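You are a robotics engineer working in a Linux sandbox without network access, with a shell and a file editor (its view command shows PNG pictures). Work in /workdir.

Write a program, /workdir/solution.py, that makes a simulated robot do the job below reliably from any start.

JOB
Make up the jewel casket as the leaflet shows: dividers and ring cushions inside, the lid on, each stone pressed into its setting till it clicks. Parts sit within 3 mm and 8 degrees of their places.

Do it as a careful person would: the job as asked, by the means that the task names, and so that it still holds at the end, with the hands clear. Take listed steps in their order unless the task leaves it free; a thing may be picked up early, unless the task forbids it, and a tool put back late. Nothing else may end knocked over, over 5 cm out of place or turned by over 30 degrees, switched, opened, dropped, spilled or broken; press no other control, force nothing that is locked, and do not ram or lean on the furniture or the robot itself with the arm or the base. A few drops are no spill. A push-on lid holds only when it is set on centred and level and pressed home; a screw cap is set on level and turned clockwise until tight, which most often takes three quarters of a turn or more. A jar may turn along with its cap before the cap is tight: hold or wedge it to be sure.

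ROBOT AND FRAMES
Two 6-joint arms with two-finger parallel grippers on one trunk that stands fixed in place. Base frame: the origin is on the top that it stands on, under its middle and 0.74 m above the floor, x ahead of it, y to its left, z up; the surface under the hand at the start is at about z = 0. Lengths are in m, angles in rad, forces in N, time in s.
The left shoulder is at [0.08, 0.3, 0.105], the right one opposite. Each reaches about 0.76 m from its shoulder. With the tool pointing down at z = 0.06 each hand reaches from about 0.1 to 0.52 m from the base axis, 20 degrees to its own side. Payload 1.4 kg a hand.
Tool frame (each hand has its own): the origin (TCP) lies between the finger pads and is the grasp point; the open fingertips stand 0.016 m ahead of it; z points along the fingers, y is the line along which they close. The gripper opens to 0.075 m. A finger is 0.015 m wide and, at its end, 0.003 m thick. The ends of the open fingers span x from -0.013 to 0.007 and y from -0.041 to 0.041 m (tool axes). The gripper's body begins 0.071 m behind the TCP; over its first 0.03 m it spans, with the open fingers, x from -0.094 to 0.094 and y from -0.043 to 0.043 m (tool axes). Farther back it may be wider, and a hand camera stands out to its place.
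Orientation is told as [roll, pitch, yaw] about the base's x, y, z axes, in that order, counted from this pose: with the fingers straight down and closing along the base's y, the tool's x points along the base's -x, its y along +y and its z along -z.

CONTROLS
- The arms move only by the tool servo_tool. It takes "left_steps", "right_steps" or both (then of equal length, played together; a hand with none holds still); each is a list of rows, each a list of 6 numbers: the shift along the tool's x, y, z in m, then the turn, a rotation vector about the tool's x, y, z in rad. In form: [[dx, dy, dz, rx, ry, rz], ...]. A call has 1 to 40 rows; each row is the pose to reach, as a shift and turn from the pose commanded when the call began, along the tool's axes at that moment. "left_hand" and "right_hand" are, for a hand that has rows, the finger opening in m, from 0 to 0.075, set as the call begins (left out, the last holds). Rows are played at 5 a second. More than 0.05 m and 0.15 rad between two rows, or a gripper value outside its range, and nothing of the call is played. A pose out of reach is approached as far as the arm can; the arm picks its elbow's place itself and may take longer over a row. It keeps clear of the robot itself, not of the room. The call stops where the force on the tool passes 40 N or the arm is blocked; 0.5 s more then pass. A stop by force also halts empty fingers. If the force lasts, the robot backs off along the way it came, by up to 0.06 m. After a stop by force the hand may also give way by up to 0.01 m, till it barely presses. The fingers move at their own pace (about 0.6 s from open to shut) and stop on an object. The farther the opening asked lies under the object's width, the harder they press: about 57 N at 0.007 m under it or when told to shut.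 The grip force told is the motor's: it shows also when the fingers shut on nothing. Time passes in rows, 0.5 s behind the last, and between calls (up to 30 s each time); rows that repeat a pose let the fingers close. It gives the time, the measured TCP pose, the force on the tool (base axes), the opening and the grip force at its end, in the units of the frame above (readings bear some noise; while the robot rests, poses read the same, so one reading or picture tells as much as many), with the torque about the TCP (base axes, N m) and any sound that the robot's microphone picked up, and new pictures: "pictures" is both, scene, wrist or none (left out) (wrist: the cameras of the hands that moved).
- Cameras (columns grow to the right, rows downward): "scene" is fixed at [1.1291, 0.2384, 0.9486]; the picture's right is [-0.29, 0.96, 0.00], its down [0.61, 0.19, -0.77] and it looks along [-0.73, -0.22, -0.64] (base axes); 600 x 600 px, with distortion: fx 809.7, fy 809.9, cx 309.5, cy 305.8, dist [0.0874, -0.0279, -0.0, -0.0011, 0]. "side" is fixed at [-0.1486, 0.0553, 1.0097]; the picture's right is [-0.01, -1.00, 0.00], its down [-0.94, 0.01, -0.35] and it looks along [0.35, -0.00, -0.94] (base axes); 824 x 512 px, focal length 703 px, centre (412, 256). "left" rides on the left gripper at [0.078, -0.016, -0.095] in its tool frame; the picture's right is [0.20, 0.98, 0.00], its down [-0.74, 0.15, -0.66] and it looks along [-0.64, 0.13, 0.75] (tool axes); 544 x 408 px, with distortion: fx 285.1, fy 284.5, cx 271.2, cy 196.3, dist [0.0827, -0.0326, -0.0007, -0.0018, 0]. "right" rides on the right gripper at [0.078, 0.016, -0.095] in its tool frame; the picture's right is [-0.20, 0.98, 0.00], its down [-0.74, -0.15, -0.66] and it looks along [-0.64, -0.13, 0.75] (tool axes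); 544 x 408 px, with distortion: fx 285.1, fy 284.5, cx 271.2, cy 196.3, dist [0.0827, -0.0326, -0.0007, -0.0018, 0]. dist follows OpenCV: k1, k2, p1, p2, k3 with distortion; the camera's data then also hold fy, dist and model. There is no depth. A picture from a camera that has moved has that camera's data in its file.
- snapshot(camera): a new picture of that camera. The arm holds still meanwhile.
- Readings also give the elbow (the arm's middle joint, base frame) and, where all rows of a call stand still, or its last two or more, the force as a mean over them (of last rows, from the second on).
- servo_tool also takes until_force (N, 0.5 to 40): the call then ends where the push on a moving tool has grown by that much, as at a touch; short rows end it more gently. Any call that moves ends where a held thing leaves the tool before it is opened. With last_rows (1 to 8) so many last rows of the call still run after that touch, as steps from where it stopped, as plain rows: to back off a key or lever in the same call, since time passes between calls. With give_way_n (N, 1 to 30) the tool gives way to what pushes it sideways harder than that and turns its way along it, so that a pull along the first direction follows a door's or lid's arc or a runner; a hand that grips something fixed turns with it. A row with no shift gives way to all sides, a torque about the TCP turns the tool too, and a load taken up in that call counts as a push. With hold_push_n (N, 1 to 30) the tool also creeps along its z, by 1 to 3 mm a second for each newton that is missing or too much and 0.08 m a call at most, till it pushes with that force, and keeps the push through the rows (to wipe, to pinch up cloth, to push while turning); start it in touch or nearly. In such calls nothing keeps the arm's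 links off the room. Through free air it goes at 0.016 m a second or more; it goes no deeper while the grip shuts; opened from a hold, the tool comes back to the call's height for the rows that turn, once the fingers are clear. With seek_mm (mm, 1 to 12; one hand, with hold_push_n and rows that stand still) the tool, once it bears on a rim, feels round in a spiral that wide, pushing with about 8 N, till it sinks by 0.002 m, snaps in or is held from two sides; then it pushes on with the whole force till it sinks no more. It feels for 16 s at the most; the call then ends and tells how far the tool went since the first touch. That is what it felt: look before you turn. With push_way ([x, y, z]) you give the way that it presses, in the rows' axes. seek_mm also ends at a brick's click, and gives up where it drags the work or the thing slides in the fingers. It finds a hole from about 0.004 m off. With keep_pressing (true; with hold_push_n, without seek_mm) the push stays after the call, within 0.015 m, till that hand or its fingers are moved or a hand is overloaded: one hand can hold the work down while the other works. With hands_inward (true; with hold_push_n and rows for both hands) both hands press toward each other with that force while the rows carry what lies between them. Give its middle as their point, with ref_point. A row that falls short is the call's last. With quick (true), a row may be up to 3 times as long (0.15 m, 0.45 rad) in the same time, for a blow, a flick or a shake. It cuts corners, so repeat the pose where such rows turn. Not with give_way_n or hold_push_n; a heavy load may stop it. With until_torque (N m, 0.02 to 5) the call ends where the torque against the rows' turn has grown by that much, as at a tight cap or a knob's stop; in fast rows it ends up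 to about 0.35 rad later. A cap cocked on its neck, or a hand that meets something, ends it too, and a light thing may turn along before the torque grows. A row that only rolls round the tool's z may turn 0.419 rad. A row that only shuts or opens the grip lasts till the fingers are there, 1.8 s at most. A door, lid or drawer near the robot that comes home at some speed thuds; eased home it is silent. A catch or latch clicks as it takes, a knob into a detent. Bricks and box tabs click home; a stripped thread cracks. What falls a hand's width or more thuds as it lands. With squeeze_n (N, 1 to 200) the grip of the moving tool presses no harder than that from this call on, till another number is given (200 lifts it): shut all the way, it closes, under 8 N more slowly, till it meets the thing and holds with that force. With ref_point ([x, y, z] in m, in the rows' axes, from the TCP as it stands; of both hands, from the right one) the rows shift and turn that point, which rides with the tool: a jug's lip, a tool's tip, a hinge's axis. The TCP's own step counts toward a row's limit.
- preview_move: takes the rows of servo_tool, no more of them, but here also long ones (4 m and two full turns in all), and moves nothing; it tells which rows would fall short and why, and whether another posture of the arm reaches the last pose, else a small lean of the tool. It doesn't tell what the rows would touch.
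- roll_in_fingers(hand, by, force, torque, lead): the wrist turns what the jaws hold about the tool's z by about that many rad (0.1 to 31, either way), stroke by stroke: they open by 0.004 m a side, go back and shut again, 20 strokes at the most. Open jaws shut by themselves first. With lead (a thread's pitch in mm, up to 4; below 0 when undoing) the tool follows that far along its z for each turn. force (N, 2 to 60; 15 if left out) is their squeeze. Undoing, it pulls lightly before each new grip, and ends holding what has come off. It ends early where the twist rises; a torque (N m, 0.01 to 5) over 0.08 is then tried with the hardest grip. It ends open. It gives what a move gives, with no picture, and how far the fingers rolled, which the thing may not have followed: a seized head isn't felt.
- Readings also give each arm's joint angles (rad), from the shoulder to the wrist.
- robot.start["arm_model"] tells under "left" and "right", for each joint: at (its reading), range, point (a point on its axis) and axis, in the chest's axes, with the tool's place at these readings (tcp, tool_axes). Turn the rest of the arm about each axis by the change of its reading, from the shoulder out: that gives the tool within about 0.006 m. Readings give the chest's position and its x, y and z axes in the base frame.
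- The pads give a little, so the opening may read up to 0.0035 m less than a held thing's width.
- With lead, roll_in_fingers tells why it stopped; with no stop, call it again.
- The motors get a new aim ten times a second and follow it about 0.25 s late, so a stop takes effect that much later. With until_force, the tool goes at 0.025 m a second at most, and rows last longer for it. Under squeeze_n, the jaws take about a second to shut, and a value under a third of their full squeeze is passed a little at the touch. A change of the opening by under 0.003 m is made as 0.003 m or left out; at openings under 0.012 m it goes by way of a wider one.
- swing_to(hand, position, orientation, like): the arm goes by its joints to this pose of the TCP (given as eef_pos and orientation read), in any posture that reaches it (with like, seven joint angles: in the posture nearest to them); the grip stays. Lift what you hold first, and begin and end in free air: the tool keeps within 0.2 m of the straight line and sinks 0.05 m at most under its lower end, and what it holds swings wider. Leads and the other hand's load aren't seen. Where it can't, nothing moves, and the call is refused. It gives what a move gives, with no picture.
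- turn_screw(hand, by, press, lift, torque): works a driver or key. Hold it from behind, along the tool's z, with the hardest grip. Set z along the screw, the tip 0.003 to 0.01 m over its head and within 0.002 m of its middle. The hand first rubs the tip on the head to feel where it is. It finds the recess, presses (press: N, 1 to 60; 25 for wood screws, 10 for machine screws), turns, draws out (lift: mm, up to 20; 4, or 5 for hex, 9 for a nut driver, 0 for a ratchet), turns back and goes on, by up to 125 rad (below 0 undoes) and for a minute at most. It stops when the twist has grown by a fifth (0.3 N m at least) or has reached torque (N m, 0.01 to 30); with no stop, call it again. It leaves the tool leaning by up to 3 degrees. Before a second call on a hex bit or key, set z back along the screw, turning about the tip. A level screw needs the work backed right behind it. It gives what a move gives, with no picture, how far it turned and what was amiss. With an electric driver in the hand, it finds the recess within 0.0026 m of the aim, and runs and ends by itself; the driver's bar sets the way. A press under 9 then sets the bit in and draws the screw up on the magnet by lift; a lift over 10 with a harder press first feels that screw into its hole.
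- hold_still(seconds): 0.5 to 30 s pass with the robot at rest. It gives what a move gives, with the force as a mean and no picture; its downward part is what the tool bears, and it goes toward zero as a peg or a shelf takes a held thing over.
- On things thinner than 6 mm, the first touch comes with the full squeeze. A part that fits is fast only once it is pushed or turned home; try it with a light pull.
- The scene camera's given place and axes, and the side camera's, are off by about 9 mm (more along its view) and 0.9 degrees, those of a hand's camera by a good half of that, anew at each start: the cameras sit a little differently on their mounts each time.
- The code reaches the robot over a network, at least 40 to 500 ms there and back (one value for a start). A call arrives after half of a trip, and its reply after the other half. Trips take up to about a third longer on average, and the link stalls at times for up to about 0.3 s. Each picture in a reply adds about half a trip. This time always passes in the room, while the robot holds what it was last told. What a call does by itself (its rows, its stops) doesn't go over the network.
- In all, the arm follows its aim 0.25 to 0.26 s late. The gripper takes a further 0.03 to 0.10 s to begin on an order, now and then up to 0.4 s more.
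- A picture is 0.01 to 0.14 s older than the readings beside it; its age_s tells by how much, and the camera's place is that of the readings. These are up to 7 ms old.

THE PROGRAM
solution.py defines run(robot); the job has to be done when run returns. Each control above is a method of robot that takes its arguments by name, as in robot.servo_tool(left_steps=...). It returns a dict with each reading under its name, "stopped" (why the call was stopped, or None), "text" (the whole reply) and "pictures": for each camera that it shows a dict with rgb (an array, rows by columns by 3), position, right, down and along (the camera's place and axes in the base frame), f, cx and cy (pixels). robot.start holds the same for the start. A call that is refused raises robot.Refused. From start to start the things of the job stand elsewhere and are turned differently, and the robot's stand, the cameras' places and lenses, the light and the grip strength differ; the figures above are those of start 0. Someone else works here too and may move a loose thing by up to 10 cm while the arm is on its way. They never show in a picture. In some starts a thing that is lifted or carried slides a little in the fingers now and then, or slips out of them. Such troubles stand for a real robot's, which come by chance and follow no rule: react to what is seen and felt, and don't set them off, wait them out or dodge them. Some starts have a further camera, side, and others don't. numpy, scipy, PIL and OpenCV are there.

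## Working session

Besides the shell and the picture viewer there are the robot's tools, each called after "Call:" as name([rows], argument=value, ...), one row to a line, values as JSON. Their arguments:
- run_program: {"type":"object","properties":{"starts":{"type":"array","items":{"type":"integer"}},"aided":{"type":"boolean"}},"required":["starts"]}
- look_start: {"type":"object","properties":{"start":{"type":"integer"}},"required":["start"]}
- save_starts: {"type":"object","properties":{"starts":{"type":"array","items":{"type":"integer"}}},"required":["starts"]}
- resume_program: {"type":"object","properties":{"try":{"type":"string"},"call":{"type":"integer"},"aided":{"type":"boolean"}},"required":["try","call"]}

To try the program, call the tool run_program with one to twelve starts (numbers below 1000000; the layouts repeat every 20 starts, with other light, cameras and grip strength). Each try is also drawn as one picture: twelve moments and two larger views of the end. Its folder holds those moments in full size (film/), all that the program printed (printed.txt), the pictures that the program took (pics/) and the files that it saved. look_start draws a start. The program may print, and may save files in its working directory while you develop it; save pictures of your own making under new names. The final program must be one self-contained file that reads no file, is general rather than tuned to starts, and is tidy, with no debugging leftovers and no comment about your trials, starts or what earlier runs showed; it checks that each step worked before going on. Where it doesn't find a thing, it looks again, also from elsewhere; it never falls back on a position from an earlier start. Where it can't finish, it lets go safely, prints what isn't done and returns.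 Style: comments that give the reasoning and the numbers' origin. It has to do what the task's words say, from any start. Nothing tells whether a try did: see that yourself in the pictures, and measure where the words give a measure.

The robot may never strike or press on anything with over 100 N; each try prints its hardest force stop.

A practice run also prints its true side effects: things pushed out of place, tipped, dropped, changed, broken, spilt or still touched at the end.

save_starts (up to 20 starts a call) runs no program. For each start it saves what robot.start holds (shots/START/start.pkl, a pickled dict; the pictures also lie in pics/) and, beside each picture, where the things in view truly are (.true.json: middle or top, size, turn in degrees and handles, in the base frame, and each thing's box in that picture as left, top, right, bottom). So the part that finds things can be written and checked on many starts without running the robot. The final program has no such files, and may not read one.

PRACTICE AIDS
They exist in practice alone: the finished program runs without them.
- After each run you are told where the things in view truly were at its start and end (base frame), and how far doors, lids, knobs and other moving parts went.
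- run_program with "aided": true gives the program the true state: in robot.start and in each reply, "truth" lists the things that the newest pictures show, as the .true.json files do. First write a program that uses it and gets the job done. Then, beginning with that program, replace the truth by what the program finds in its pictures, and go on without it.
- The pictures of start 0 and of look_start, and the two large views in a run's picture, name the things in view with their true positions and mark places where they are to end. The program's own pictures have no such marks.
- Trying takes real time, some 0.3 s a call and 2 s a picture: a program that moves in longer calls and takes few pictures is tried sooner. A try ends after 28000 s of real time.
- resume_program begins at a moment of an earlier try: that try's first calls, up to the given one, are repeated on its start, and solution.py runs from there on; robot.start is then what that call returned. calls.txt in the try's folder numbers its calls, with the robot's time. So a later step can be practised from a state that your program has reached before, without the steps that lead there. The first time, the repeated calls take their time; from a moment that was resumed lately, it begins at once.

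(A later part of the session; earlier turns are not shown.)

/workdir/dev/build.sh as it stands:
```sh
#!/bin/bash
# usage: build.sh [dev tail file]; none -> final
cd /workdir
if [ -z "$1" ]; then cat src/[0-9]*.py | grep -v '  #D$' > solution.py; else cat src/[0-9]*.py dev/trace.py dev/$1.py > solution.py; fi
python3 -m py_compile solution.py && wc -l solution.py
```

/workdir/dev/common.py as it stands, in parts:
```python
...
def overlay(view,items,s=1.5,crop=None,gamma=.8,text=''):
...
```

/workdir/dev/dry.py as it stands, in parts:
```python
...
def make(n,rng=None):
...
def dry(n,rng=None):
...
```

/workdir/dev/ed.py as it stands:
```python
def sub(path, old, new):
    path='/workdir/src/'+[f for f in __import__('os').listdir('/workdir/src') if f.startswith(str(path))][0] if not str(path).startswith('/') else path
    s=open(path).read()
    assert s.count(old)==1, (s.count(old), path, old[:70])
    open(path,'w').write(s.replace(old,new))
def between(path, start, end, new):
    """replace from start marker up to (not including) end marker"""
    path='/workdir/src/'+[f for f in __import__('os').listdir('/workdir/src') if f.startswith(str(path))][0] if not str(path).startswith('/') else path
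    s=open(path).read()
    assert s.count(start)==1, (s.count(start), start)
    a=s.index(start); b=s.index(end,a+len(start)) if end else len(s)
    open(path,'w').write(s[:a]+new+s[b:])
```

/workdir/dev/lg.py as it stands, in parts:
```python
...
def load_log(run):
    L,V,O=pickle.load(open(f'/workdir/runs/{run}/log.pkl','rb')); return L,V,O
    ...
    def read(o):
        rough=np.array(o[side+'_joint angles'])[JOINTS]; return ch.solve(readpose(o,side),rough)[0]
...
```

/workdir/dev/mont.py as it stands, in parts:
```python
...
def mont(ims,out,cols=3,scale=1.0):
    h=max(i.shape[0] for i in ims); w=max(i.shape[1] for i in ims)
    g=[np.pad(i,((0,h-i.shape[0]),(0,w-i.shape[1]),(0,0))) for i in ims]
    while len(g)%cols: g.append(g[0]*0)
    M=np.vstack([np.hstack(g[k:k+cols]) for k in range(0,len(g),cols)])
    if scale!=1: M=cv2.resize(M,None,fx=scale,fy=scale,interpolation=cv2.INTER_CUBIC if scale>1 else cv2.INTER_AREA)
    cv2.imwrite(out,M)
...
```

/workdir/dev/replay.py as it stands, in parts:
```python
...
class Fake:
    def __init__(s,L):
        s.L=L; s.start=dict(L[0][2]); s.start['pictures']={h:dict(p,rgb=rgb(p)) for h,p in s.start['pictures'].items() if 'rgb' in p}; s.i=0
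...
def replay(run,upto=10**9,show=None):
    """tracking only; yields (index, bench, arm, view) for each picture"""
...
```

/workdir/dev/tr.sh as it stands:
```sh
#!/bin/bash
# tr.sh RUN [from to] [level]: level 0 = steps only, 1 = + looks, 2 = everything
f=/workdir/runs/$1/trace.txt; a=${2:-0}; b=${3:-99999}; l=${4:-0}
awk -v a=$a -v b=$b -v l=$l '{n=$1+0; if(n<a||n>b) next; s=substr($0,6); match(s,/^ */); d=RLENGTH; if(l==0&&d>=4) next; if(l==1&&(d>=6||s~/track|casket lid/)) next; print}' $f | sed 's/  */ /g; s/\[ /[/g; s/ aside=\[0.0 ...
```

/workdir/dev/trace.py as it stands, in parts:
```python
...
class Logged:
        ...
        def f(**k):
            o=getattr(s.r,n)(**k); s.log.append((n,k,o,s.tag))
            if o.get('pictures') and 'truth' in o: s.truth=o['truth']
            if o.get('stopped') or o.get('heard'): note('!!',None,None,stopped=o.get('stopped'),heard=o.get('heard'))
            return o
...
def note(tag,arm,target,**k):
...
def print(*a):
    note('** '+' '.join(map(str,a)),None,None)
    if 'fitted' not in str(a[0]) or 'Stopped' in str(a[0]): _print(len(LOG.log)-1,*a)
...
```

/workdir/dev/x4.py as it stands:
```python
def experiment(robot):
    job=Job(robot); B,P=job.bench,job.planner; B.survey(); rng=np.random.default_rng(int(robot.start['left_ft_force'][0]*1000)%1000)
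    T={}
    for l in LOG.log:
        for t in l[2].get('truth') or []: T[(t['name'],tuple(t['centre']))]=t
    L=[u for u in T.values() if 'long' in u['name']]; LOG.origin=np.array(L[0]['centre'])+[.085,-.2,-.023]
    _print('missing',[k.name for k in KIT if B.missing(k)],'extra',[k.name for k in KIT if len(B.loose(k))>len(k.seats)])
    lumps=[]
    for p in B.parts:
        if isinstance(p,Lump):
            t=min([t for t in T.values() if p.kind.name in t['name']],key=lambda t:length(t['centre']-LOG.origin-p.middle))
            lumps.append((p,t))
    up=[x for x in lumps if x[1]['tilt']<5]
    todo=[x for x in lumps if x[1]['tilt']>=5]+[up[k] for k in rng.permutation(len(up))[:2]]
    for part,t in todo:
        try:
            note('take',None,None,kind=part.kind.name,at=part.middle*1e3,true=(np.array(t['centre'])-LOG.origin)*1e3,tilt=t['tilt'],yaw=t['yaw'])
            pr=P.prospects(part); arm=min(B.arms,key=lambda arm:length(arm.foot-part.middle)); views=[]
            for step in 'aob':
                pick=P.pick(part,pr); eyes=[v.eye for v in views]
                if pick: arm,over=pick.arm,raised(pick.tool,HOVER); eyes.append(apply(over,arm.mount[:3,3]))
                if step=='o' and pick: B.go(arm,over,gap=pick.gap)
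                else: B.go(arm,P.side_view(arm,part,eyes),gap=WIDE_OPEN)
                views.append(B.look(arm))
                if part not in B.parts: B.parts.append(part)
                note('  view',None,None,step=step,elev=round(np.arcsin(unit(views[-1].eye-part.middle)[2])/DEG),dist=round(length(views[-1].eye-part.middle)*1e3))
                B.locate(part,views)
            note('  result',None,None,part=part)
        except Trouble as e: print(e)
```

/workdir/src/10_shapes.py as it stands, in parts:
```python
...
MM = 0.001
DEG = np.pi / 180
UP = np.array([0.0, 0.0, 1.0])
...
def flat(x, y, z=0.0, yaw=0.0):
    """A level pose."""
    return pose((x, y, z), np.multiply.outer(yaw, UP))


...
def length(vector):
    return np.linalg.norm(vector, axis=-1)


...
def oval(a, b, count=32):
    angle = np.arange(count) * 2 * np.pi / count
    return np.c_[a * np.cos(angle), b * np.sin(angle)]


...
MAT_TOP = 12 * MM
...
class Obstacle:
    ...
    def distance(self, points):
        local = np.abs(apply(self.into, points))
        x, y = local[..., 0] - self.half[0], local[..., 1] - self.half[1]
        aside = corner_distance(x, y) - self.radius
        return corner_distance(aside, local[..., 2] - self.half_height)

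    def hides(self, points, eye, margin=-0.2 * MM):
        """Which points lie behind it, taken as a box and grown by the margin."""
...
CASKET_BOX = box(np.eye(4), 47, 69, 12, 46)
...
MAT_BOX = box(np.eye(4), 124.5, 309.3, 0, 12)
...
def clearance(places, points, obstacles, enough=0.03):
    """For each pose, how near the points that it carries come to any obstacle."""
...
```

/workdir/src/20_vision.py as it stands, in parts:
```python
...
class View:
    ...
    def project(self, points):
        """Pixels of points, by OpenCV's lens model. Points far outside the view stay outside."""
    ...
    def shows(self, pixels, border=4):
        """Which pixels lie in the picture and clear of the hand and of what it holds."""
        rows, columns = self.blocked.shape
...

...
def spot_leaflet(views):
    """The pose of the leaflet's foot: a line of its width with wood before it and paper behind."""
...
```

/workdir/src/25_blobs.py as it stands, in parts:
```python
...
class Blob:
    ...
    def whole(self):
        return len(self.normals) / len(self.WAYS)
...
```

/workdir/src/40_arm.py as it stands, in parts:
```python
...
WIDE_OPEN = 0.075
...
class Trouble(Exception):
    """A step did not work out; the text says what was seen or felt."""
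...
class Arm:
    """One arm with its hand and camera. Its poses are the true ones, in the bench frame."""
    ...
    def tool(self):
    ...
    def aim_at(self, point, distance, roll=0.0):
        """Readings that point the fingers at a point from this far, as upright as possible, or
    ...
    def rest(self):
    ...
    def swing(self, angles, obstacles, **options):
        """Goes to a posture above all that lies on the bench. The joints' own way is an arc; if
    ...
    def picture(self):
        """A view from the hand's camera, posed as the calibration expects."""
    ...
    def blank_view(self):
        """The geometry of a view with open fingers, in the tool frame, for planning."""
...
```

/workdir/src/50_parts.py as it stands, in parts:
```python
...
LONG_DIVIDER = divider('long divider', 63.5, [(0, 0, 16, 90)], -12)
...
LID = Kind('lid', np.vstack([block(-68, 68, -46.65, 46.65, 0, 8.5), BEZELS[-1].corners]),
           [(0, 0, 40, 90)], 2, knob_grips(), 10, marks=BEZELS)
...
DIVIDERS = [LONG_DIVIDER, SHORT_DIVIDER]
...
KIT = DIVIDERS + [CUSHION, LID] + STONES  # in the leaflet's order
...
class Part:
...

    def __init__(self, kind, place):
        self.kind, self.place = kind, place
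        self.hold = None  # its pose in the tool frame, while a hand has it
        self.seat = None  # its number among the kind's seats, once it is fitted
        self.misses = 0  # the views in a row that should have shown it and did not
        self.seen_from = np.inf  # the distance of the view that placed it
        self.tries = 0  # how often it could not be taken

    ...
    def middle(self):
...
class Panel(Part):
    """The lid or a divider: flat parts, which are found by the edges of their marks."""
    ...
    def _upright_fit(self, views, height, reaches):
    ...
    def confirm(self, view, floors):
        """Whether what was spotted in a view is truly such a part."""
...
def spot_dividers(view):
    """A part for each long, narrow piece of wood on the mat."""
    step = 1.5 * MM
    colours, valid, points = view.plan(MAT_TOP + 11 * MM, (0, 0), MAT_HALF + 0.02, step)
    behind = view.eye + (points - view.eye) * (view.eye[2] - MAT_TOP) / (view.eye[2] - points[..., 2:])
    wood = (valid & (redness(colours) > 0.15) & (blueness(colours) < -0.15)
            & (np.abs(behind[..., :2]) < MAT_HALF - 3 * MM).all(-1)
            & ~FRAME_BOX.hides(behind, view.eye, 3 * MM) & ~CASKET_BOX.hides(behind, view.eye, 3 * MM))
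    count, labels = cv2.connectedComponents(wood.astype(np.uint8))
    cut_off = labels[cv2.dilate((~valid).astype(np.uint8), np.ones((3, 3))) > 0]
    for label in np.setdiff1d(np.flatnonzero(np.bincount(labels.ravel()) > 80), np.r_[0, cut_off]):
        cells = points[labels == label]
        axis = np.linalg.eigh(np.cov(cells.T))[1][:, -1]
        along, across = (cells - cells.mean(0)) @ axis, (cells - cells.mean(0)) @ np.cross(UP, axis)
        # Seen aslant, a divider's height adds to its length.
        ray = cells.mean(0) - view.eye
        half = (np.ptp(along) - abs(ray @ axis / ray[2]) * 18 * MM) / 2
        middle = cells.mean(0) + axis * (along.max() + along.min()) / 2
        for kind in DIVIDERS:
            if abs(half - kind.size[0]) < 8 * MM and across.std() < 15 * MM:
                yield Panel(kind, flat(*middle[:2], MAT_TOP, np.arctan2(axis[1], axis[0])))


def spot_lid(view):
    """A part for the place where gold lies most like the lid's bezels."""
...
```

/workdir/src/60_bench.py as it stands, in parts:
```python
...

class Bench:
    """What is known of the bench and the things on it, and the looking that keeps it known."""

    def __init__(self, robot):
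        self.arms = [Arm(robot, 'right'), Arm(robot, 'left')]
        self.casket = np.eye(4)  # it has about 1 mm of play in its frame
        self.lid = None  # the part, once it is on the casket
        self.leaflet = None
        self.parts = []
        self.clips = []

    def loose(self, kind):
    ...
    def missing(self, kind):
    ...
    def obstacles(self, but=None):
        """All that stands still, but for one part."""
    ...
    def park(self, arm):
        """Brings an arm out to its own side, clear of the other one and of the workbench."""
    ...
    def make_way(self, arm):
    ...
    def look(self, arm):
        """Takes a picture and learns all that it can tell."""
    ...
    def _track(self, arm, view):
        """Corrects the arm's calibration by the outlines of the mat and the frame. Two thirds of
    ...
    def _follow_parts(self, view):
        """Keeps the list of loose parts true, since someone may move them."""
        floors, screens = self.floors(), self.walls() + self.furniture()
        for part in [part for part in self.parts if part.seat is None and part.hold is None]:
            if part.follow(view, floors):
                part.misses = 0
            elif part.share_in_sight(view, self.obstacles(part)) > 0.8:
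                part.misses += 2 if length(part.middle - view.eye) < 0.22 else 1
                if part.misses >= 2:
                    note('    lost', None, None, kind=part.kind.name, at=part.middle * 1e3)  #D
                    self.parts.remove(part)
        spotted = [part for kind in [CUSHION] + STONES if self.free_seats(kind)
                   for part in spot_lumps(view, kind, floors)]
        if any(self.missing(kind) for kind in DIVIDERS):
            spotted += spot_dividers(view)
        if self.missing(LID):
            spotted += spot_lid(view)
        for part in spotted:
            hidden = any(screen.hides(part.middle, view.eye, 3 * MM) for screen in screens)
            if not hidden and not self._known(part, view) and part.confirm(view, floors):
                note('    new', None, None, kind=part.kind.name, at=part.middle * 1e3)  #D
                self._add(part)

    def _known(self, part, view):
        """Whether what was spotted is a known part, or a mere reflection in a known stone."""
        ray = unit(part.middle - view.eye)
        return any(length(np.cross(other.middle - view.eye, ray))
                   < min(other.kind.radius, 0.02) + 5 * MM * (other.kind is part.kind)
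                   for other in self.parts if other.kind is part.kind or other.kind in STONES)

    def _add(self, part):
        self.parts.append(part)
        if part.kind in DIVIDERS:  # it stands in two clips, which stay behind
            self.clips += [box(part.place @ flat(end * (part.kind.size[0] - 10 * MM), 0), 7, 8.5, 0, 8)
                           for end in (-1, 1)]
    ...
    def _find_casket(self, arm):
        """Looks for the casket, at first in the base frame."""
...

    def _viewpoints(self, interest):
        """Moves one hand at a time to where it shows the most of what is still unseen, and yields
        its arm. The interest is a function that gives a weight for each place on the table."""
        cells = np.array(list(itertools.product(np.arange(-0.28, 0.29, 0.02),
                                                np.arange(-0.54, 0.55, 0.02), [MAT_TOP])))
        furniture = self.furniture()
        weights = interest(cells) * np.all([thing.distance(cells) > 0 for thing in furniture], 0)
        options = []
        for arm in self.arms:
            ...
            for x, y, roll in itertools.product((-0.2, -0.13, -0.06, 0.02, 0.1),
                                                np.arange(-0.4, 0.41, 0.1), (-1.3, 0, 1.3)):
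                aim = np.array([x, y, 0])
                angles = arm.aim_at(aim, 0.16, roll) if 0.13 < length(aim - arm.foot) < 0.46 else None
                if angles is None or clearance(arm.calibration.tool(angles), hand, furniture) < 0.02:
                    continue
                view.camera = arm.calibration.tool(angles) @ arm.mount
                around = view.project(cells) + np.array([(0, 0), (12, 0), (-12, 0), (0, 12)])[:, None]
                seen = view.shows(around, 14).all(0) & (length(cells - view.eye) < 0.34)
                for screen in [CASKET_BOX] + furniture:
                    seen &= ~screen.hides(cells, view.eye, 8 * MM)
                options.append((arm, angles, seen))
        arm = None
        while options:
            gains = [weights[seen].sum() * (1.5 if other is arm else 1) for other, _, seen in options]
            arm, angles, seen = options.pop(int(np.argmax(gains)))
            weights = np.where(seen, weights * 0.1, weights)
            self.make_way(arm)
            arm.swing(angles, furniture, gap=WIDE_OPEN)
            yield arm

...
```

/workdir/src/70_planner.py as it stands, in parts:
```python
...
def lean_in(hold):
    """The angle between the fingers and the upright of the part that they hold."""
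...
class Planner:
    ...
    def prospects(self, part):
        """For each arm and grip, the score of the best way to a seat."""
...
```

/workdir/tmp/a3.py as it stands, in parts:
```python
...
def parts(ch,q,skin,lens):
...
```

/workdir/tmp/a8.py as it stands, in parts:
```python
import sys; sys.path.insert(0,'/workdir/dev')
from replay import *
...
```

View /workdir/tmp/m.png

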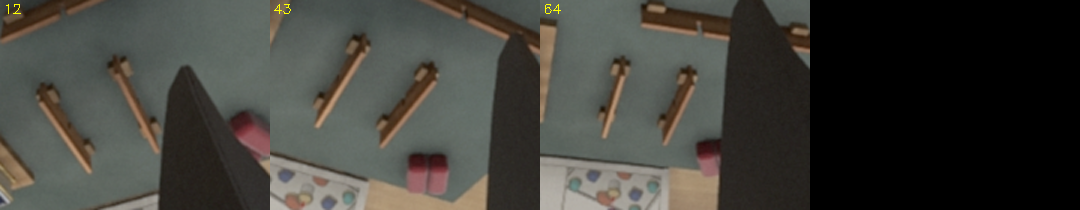

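```bash
cd /workdir; cat > tmp/e.py <<'E'
import sys; sys.path.insert(0,'/workdir/dev')
from ed import *
sub(60,"""                seen = view.shows(around, 14).all(0) & (length(cells - view.eye) < 0.34)
""","""                seen = view.shows(around, 14).all(0)
""")
sub(60,"""                options.append((arm, angles, seen))
""","""                # Up to 0.27 m away, nine parts in ten are recognised; at 0.37 m hardly any.
                options.append((arm, angles, seen * np.clip(9 * (0.37 - length(cells - view.eye)), 0, 0.9)))
""")
sub(60,"gains = [weights[seen].sum() * (1.5","gains = [weights @ seen * (1.5")
sub(60,"weights = np.where(seen, weights * 0.1, weights)","weights = weights * (1 - seen)")
sub('/workdir/dev/x4.py',"pr=P.prospects(part);","pr={a:np.array([0. if (not g.rough and lean_in(g.pose)<25*DEG) else -np.inf for g in part.kind.grips])+1 for a in B.arms};")
E
python3 tmp/e.py; bash dev/build.sh x4
```

```text
2417 solution.py
```

Call:
run_program(starts=[20], aided=true)

```text
start 20: the program ran to its end; ended at 212 s after 118 calls; force stops 0; side effects: none; picture: runs/017_start20/film.png
truly, at the start (base frame, m): long divider middle [0.18, 0.202, 0.023], turned -90.0 degrees; short divider middle [0.275, 0.137, 0.023], turned 0.0 degrees; short divider middle [0.275, 0.192, 0.023], turned 0.0 degrees; ring cushion middle [0.319, 0.34, 0.01], turned 5.0 degrees; ring cushion middle [0.373, 0.263, 0.022], turned 162.0 degrees; casket lid middle [0.317, -0.148, 0.027], turned 165.0 degrees; round turquoise stone middle [0.171, -0.193, 0.019], turned -165.0 degrees; round turquoise stone middle [0.12, 0.004, 0.007], turned -2.0 degrees; round turquoise stone middle [0.334, 0.015, 0.019], turned -134.0 degrees;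 round turquoise stone middle [0.39, -0.327, 0.007], turned 124.0 degrees; oval carnelian stone middle [0.116, -0.094, 0.007], turned 39.0 degrees; oval carnelian stone middle [0.164, -0.317, 0.007], turned 158.0 degrees; square lapis stone middle [0.252, -0.278, 0.019], turned -131.0 degrees; square lapis stone middle [0.357, -0.276, 0.019], turned -128.0 degrees; round amethyst stone middle [0.431, -0.275, 0.008], turned -115.0 degrees; casket leaflet middle [0.511, 0.033, 0.133], turned -90.0 degrees
truly, at the end (base frame, m): long divider middle [0.18, 0.202, 0.023], turned -90.0 degrees; short divider middle [0.275, 0.137, 0.023], turned 0.0 degrees; short divider middle [0.275, 0.192, 0.023], turned 0.0 degrees; ring cushion middle [0.319, 0.34, 0.01], turned 5.0 degrees; ring cushion middle [0.373, 0.263, 0.022], turned 162.0 degrees; casket lid middle [0.317, -0.148, 0.027], turned 165.0 degrees; round turquoise stone middle [0.171, -0.193, 0.019], turned -165.0 degrees; round turquoise stone middle [0.12, 0.004, 0.007], turned -2.0 degrees; round turquoise stone middle [0.334, 0.015, 0.019], turned -134.0 degrees; round turquoise stone middle [0.39, -0.327, 0.007], turned 124.0 degrees; oval carnelian stone middle [0.116, -0.094, 0.007], turned 39.0 degrees; oval carnelian stone middle [0.164, -0.317, 0.007], turned 158.0 degrees; square lapis stone middle [0.252, -0.278, 0.019], turned -131.0 degrees; square lapis stone middle [0.357, -0.276, 0.019], turned -128.0 degrees; round amethyst stone middle [0.508, -0.326, 0.008], turned -153.0 degrees; casket leaflet middle [0.511, 0.033, 0.133], turned -90.0 degrees
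missing ['long divider'] extra []
calls 119 pics 33 cpu 18
```

```bash
cd /workdir; bash dev/tr.sh 017_start20 0 200 1 | grep -v "mount\|new kind=\(turq\|carn\|lapis\|cush\)" | cut -c1-150; cat > tmp/a8.py <<'E'
import sys; sys.path.insert(0,'/workdir/dev')
from replay import *
ims=[]
for i,B,a,v in replay('017_start20',90):
    px=v.project(np.array([[-.085,.2,.023],[-.085,.14,.023],[-.085,.26,.023]]))
    if v.shows(px).any():
        sp=[p for p in spot_dividers(v) if p.kind is LONG_DIVIDER]
        r=[]
        for p in sp:
            m=p.middle*1e3; f=p._upright_fit([v],MAT_TOP,(14,10,7,5,3,2,2)); r.append((p.kind.name[:5],m.round()[:2].tolist(),f.count,round(f.share,2),round(f.quality,2)))
        print(i,a.side,round(length(v.eye-[-.085,.2,.02])*1e3),v.shows(px),r)
        ims.append(overlay(v,[],.5,(0,0,544,408),text=i))
mont(ims[:8],'/workdir/tmp/m.png',4)
E
python3 tmp/a8.py
```

```text
 36 new kind=lid at=[52.1 -150.6 27.7]
 36 new kind=amethyst at=[168.2 -280.5 7.0]
 36 new kind=short divider at=[10.7 135.5 23.1]
 36 new kind=short divider at=[10.7 191.1 23.0]
 70 take kind=amethyst at=[167.4 -276.2 7.0] true=[166.0 -277.0 8.0] tilt=90 yaw=-115.0
 74 lost kind=amethyst at=[167.4 -276.2 7.0]
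 74 new kind=amethyst at=[248.0 -330.7 7.0]
 74 view step=a elev=30 dist=142
 79 lost kind=amethyst at=[167.4 -276.2 7.0]
 79 view step=o elev=57 dist=162
 84 lost kind=amethyst at=[167.4 -276.2 7.0]
 84 view step=b elev=30 dist=144
 84 result est[167.4 -276.2 7.0] y0 t0 true[243 -328 8] y-153 t90
 84 take kind=turquoise at=[-143.8 1.9 7.0] true=[-145.0 2.0 7.0] tilt=0 yaw=-2.0
 89 view step=a elev=30 dist=142
 89 locate kind=turquoise planes=[36] up=12 tilted=26 tilt=0
 94 view step=o elev=47 dist=160
 94 locate kind=turquoise planes=[36, 36] up=30 tilted=41 tilt=0
 102 view step=b elev=32 dist=135
 102 locate kind=turquoise planes=[36, 36, 36] up=35 tilted=47 tilt=0
 102 result est[-145.4 2.4 7.5] y1 t0 true[-145 2 7] y-2 t0
 102 take kind=cushion at=[108.3 260.4 21.8] true=[108.0 261.0 22.0] tilt=0 yaw=162.0
 107 view step=a elev=33 dist=135
 107 locate kind=cushion planes=[36] up=18 tilted=31 tilt=0
 112 view step=o elev=61 dist=159
 112 locate kind=cushion planes=[36, 31] up=36 tilted=51 tilt=0
 118 wider share=0.58 wider=0.58
 118 view step=b elev=33 dist=136
 118 locate kind=cushion planes=[36, 31, 36] up=53 tilted=68 tilt=0
 118 result est[107.5 260.4 21.6] y162 t0 true[108 261 22] y162 t0
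3 right 402 [False  True False] []
14 right 314 [ True  True False] []
22 left 253 [False False  True] []
26 left 246 [ True  True False] []
29 left 405 [False  True False] []
46 left 232 [False False  True] []
52 left 238 [False  True False] []
70 right 421 [ True False  True] []
89 right 336 [ True  True  True] []
```

View /workdir/tmp/m.png

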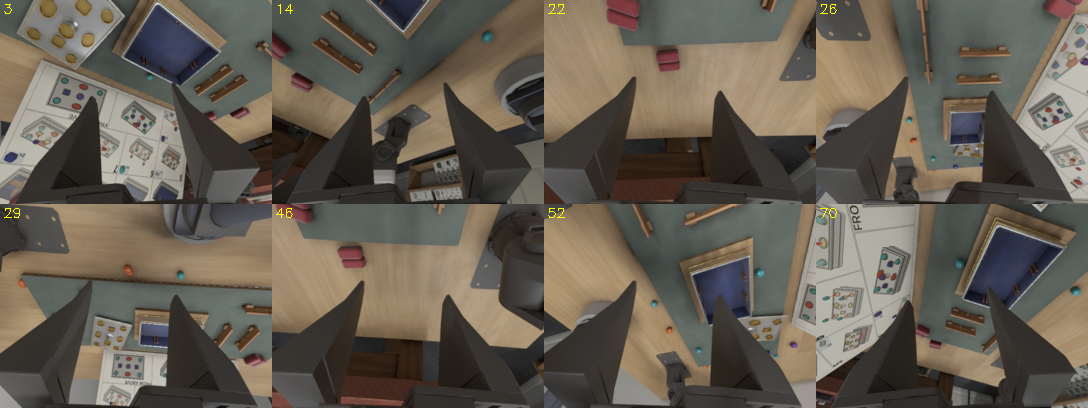

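```bash
cd /workdir; cat > tmp/e.py <<'E'
import sys; sys.path.insert(0,'/workdir/dev')
from ed import *
between(60,"    def _viewpoints(self, interest):",None,'''    def _chances(self, view, size):
        """For each cell of the table, the chance that a view finds a part of this half length there.
        It has to show the part whole. Up to 0.27 m away, nine in ten are recognised; at 0.37 m,
        hardly any."""
        around = TABLE_CELLS + np.c_[oval(size, size, 6), np.zeros(6)][:, None]
        shown = view.shows(view.project(around), 10).all(0)
        for screen in [CASKET_BOX] + self.furniture():
            shown[shown] = ~screen.hides(TABLE_CELLS[shown], view.eye, 8 * MM)
        return shown * np.clip(9 * (0.37 - length(TABLE_CELLS - view.eye)), 0, 0.9)

    def _viewpoints(self, weights, size):
        """Moves one hand at a time to where it shows the most of what is still unseen, and yields
        its arm. The weights tell how likely each cell of the table holds what is sought."""
        furniture, options = self.furniture(), []
        weights = weights * np.all([thing.distance(TABLE_CELLS) > 0 for thing in furniture], 0)
        for arm in self.arms:
            view, hand = arm.blank_view(), arm.hand()
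            for x, y, roll in itertools.product((-0.2, -0.13, -0.06, 0.02, 0.1),
                                                np.arange(-0.4, 0.41, 0.1), (-1.3, 0, 1.3)):
                aim = np.array([x, y, 0])
                angles = arm.aim_at(aim, 0.16, roll) if 0.13 < length(aim - arm.foot) < 0.46 else None
                if angles is None or clearance(arm.calibration.tool(angles), hand, furniture) < 0.02:
                    continue
                view.camera = arm.calibration.tool(angles) @ arm.mount
                options.append((arm, angles, self._chances(view, size)))
        arm = None
        while options:
            gains = [weights @ chances * (1.5 if other is arm else 1) for other, _, chances in options]
            arm, angles, chances = options.pop(int(np.argmax(gains)))
            weights = weights * (1 - chances)
            self.make_way(arm)
            arm.swing(angles, furniture, gap=WIDE_OPEN)
            yield arm

    def survey(self):
        """Locates the casket, the leaflet and, as far as possible, every part."""
        views = []
        for arm in self.arms:
            views.append(self._find_casket(arm))
            self.park(arm)
        near_mat = 0.05 + (np.abs(TABLE_CELLS[:, :2]) < (0.2, 0.4)).all(1)
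        for arm in itertools.islice(self._viewpoints(near_mat, 15 * MM), 8):
            views.append(arm.picture())
            self._track(arm, views[-1])
        self.leaflet = spot_leaflet(views)
        for view in views:
            self._follow_parts(view)
        for kind in filter(self.missing, KIT):
            unseen = np.prod([1 - self._chances(view, kind.size[0]) for view in views], 0)
            views += self._seek(kind, near_mat * unseen, 8)

    def _seek(self, kind, weights, most):
        """Looks about until no part of a kind is missing. Gives the views."""
        if kind in DIVIDERS:  # against the table, they do not show
            weights = weights * (MAT_BOX.distance(TABLE_CELLS - UP * MM) < 0)
        stops, views = self._viewpoints(weights, kind.size[0]), []
        while self.missing(kind) and len(views) < most:
            views.append(self.look(next(stops)))
        return views

    def search(self, kind, near):
        """Looks for a part that is not where it was, from there outward. With others of its kind
        at hand, the search is only to learn whether it lies in their way, and ends sooner."""
        self._seek(kind, 1 / (0.1 + length(TABLE_CELLS - near)) ** 3, 5 if self.loose(kind) else 20)
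        if not self.loose(kind):
            raise Trouble(f'no {kind.name} is to be seen')
''')
sub(60,"""class Bench:""","""TABLE_CELLS = np.array(list(itertools.product(np.arange(-0.28, 0.29, 0.02),
                                              np.arange(-0.54, 0.55, 0.02), [MAT_TOP])))


class Bench:""")
sub('/workdir/dev/x4.py',"                if part not in B.parts: B.parts.append(part)\n","                if part not in B.parts: B.parts.append(part); part.misses=0\n")
E
python3 tmp/e.py; bash dev/build.sh x4; cat > tmp/a9.py <<'E'
import sys; sys.path.insert(0,'/workdir/dev')
exec(open('/workdir/dev/dry.py').read().split("if __name__")[0])
Arm.swing=lambda s,angles,*a,**k: setattr(s,'angles',angles)
Bench.make_way=lambda s,a:None
for n in (0,7,4):
    B=make(n); t0=time.time()
    for size,w,pt in ((.0635,(MAT_BOX.distance(TABLE_CELLS-UP*MM)<0)*1.,(-.085,.2,.012)),):
        k=length(TABLE_CELLS-pt).argmin(); out=[]; rest=w.copy()
        for a in itertools.islice(B._viewpoints(w,size),8):
            v=a.blank_view(); v.camera=a.tool@a.mount; c=B._chances(v,size); rest*=1-c; out.append((round(c[k],1),round(rest.sum()/w.sum(),2)))
        print(n,np.array(out).tolist(),round(time.time()-t0,1))
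E
python3 tmp/a9.py
```

```text
2428 solution.py
0 [[0.0, 0.91], [0.6, 0.83], [0.0, 0.77], [0.0, 0.72], [0.5, 0.67], [0.0, 0.62], [0.0, 0.57], [0.0, 0.52]] 1.6
7 [[0.0, 0.92], [0.0, 0.84], [0.0, 0.78], [0.0, 0.73], [0.0, 0.67], [0.7, 0.63], [0.0, 0.58], [0.0, 0.55]] 1.8
4 [[0.0, 0.89], [0.0, 0.8], [0.0, 0.73], [0.0, 0.67], [0.0, 0.61], [0.0, 0.56], [0.0, 0.51], [0.0, 0.47]] 1.7
```

```bash
cd /workdir; cat > tmp/e.py <<'E'
import sys; sys.path.insert(0,'/workdir/dev')
from ed import *
between(60,"    def _chances(self, view, size):",None,'''    def _chances(self, view, points=TABLE_CELLS, size=15 * MM):
        """For each point, the chance that a view finds a part of this half length there. It has to
        show it whole. Up to 0.27 m away, nine in ten are recognised; at 0.37 m, hardly any."""
        around = points + np.c_[oval(size, size, 6), np.zeros(6)][:, None]
        shown = view.shows(view.project(around), 10).all(0)
        for screen in [CASKET_BOX] + self.furniture():
            shown[shown] = ~screen.hides(points[shown], view.eye, 8 * MM)
        return shown * np.clip(9 * (0.37 - length(points - view.eye)), 0, 0.9)

    def _stands(self):
        """Postures all over the bench to look from, each with its arm and the view it would give."""
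        furniture = self.furniture()
        for arm in self.arms:
            blank, hand = arm.blank_view(), arm.hand()
            for x, y, roll in itertools.product((-0.2, -0.13, -0.06, 0.02, 0.1),
                                                np.arange(-0.4, 0.41, 0.1), (-1.3, 0, 1.3)):
                aim = np.array([x, y, 0])
                angles = arm.aim_at(aim, 0.16, roll) if 0.13 < length(aim - arm.foot) < 0.46 else None
                if angles is not None and clearance(arm.calibration.tool(angles), hand, furniture) > 0.02:
                    view = copy.copy(blank)
                    view.camera = arm.calibration.tool(angles) @ arm.mount
                    yield arm, angles, view

    def _roam(self, weights):
        """Moves one hand at a time to where it shows a glimpsed part, or else the most of what is
        still unseen, and yields its arm. The weights tell how much each cell of the table matters."""
        stands, arm = list(self._stands()), None
        chances = [self._chances(view) for _, _, view in stands]
        weights = weights * np.all([thing.distance(TABLE_CELLS) > 0 for thing in self.furniture()], 0)
        while stands:
            gains = np.array(chances) @ weights / weights.sum()
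            self.glimpses = [part for part in self.glimpses if self._unexplained(part)]
            if self.glimpses:
                part = self.glimpses.pop()
                gains += [self._chances(view, part.middle[None], part.kind.size[0])[0] * 5
                          for _, _, view in stands]
            best = np.argmax(gains * [1.5 if other is arm else 1 for other, _, _ in stands])
            arm, angles, _ = stands.pop(best)
            weights = weights * (1 - chances.pop(best))
            self.make_way(arm)
            arm.swing(angles, self.furniture(), gap=WIDE_OPEN)
            yield arm

    def survey(self):
        """Locates the casket, the leaflet and, as far as possible, every part."""
        views = []
        for arm in self.arms:
            views.append(self._find_casket(arm))
            self.park(arm)
        stops = self._roam(0.05 + (np.abs(TABLE_CELLS[:, :2]) < (0.2, 0.4)).all(1))
        for arm in itertools.islice(stops, 8):
            views.append(arm.picture())
            self._track(arm, views[-1])
        self.leaflet = spot_leaflet(views)
        for view in views:
            self._follow_parts(view)
        for _ in range(14):
            if any(self.missing(kind) for kind in KIT):
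                self.look(next(stops))

    def search(self, kind, near):
        """Looks for a part that is not where it was, from there outward. With others of its kind
        at hand, the search is only to learn whether it lies in their way, and ends sooner."""
        stops = self._roam(1 / (0.1 + length(TABLE_CELLS - near)) ** 3)
        for _ in range(5 if self.loose(kind) else 24):
            if self.missing(kind):
                self.look(next(stops))
        if not self.loose(kind):
            raise Trouble(f'no {kind.name} is to be seen')
''')
sub(60,"""        self.clips = []
""","""        self.glimpses = []  # what looked like a part, but was too far off or not wholly in view
        self.clips = []
""")
between(60,"        if any(self.missing(kind) for kind in DIVIDERS):","    def _known(",'''        if any(self.missing(kind) for kind in DIVIDERS):
            spotted += spot_dividers(view)
        if self.missing(LID):
            spotted += spot_lid(view)
        for part in spotted:
            if self._known(part, view) or any(screen.hides(part.middle, view.eye, 3 * MM)
                                              for screen in screens):
                continue
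            if part.whole and part.confirm(view, floors):
                note('    new', None, None, kind=part.kind.name, at=part.middle * 1e3)  #D
                self._add(part)
            elif self._unexplained(part):
                note('    glimpse', None, None, kind=part.kind.name, at=part.middle * 1e3)  #D
                self.glimpses.append(part)

    def _unexplained(self, glimpse):
        return self.missing(glimpse.kind) and all(
            obstacle.distance(glimpse.middle) > 12 * MM
            for part in self.parts for obstacle in part.obstacles())

''')
sub(50,"""    def __init__(self, kind, place):
        self.kind, self.place = kind, place
""","""    def __init__(self, kind, place, whole=True):
        self.kind, self.place = kind, place
        self.whole = whole  # whether all of it was in view when it was spotted
""")
sub(50,"for label in np.setdiff1d(np.flatnonzero(np.bincount(labels.ravel()) > 80), np.r_[0, cut_off]):","for label in np.flatnonzero(np.bincount(labels.ravel())[1:] > 80) + 1:")
sub(50,"""            if abs(half - kind.size[0]) < 8 * MM and across.std() < 15 * MM:
                yield Panel(kind, flat(*middle[:2], MAT_TOP, np.arctan2(axis[1], axis[0])))
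""","""            least = 12 * MM if label in cut_off else kind.size[0] - 8 * MM
            if least < half < kind.size[0] + 8 * MM and across.std() < min(15 * MM, along.std() / 2):
                yield Panel(kind, flat(*middle[:2], MAT_TOP, np.arctan2(axis[1], axis[0])),
                            label not in cut_off)
""")
E
python3 tmp/e.py; bash dev/build.sh x4; cat > tmp/a8.py <<'E'
import sys; sys.path.insert(0,'/workdir/dev')
from replay import *
for run in ('017_start20','016_start24','016_start22'):
    vs=[(i,v) for i,B,a,v in replay(run,37)]
    B=Bench(Fake(load_log(run)[0])); B.leaflet=flat(.15,0)
    for i,v in vs: B._follow_parts(v)
    print(run,[k.name for k in KIT if B.missing(k)],[(p.kind.name[:5],(p.middle*1e3).round()[:2].tolist()) for p in B.glimpses if B._unexplained(p)])
E
python3 tmp/a8.py
```

```text
2445 solution.py
017_start20 ['long divider', 'cushion', 'turquoise', 'lapis', 'amethyst'] [('long ', [-85.0, 152.0]), ('long ', [-85.0, 194.0]), ('long ', [-84.0, 158.0])]
016_start24 ['short divider', 'cushion', 'carnelian', 'lapis', 'amethyst'] [('short', [12.0, 190.0]), ('short', [13.0, 135.0]), ('short', [13.0, 135.0]), ('short', [16.0, 190.0]), ('short', [13.0, 135.0])]
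016_start22 ['cushion', 'lapis', 'amethyst'] []
```

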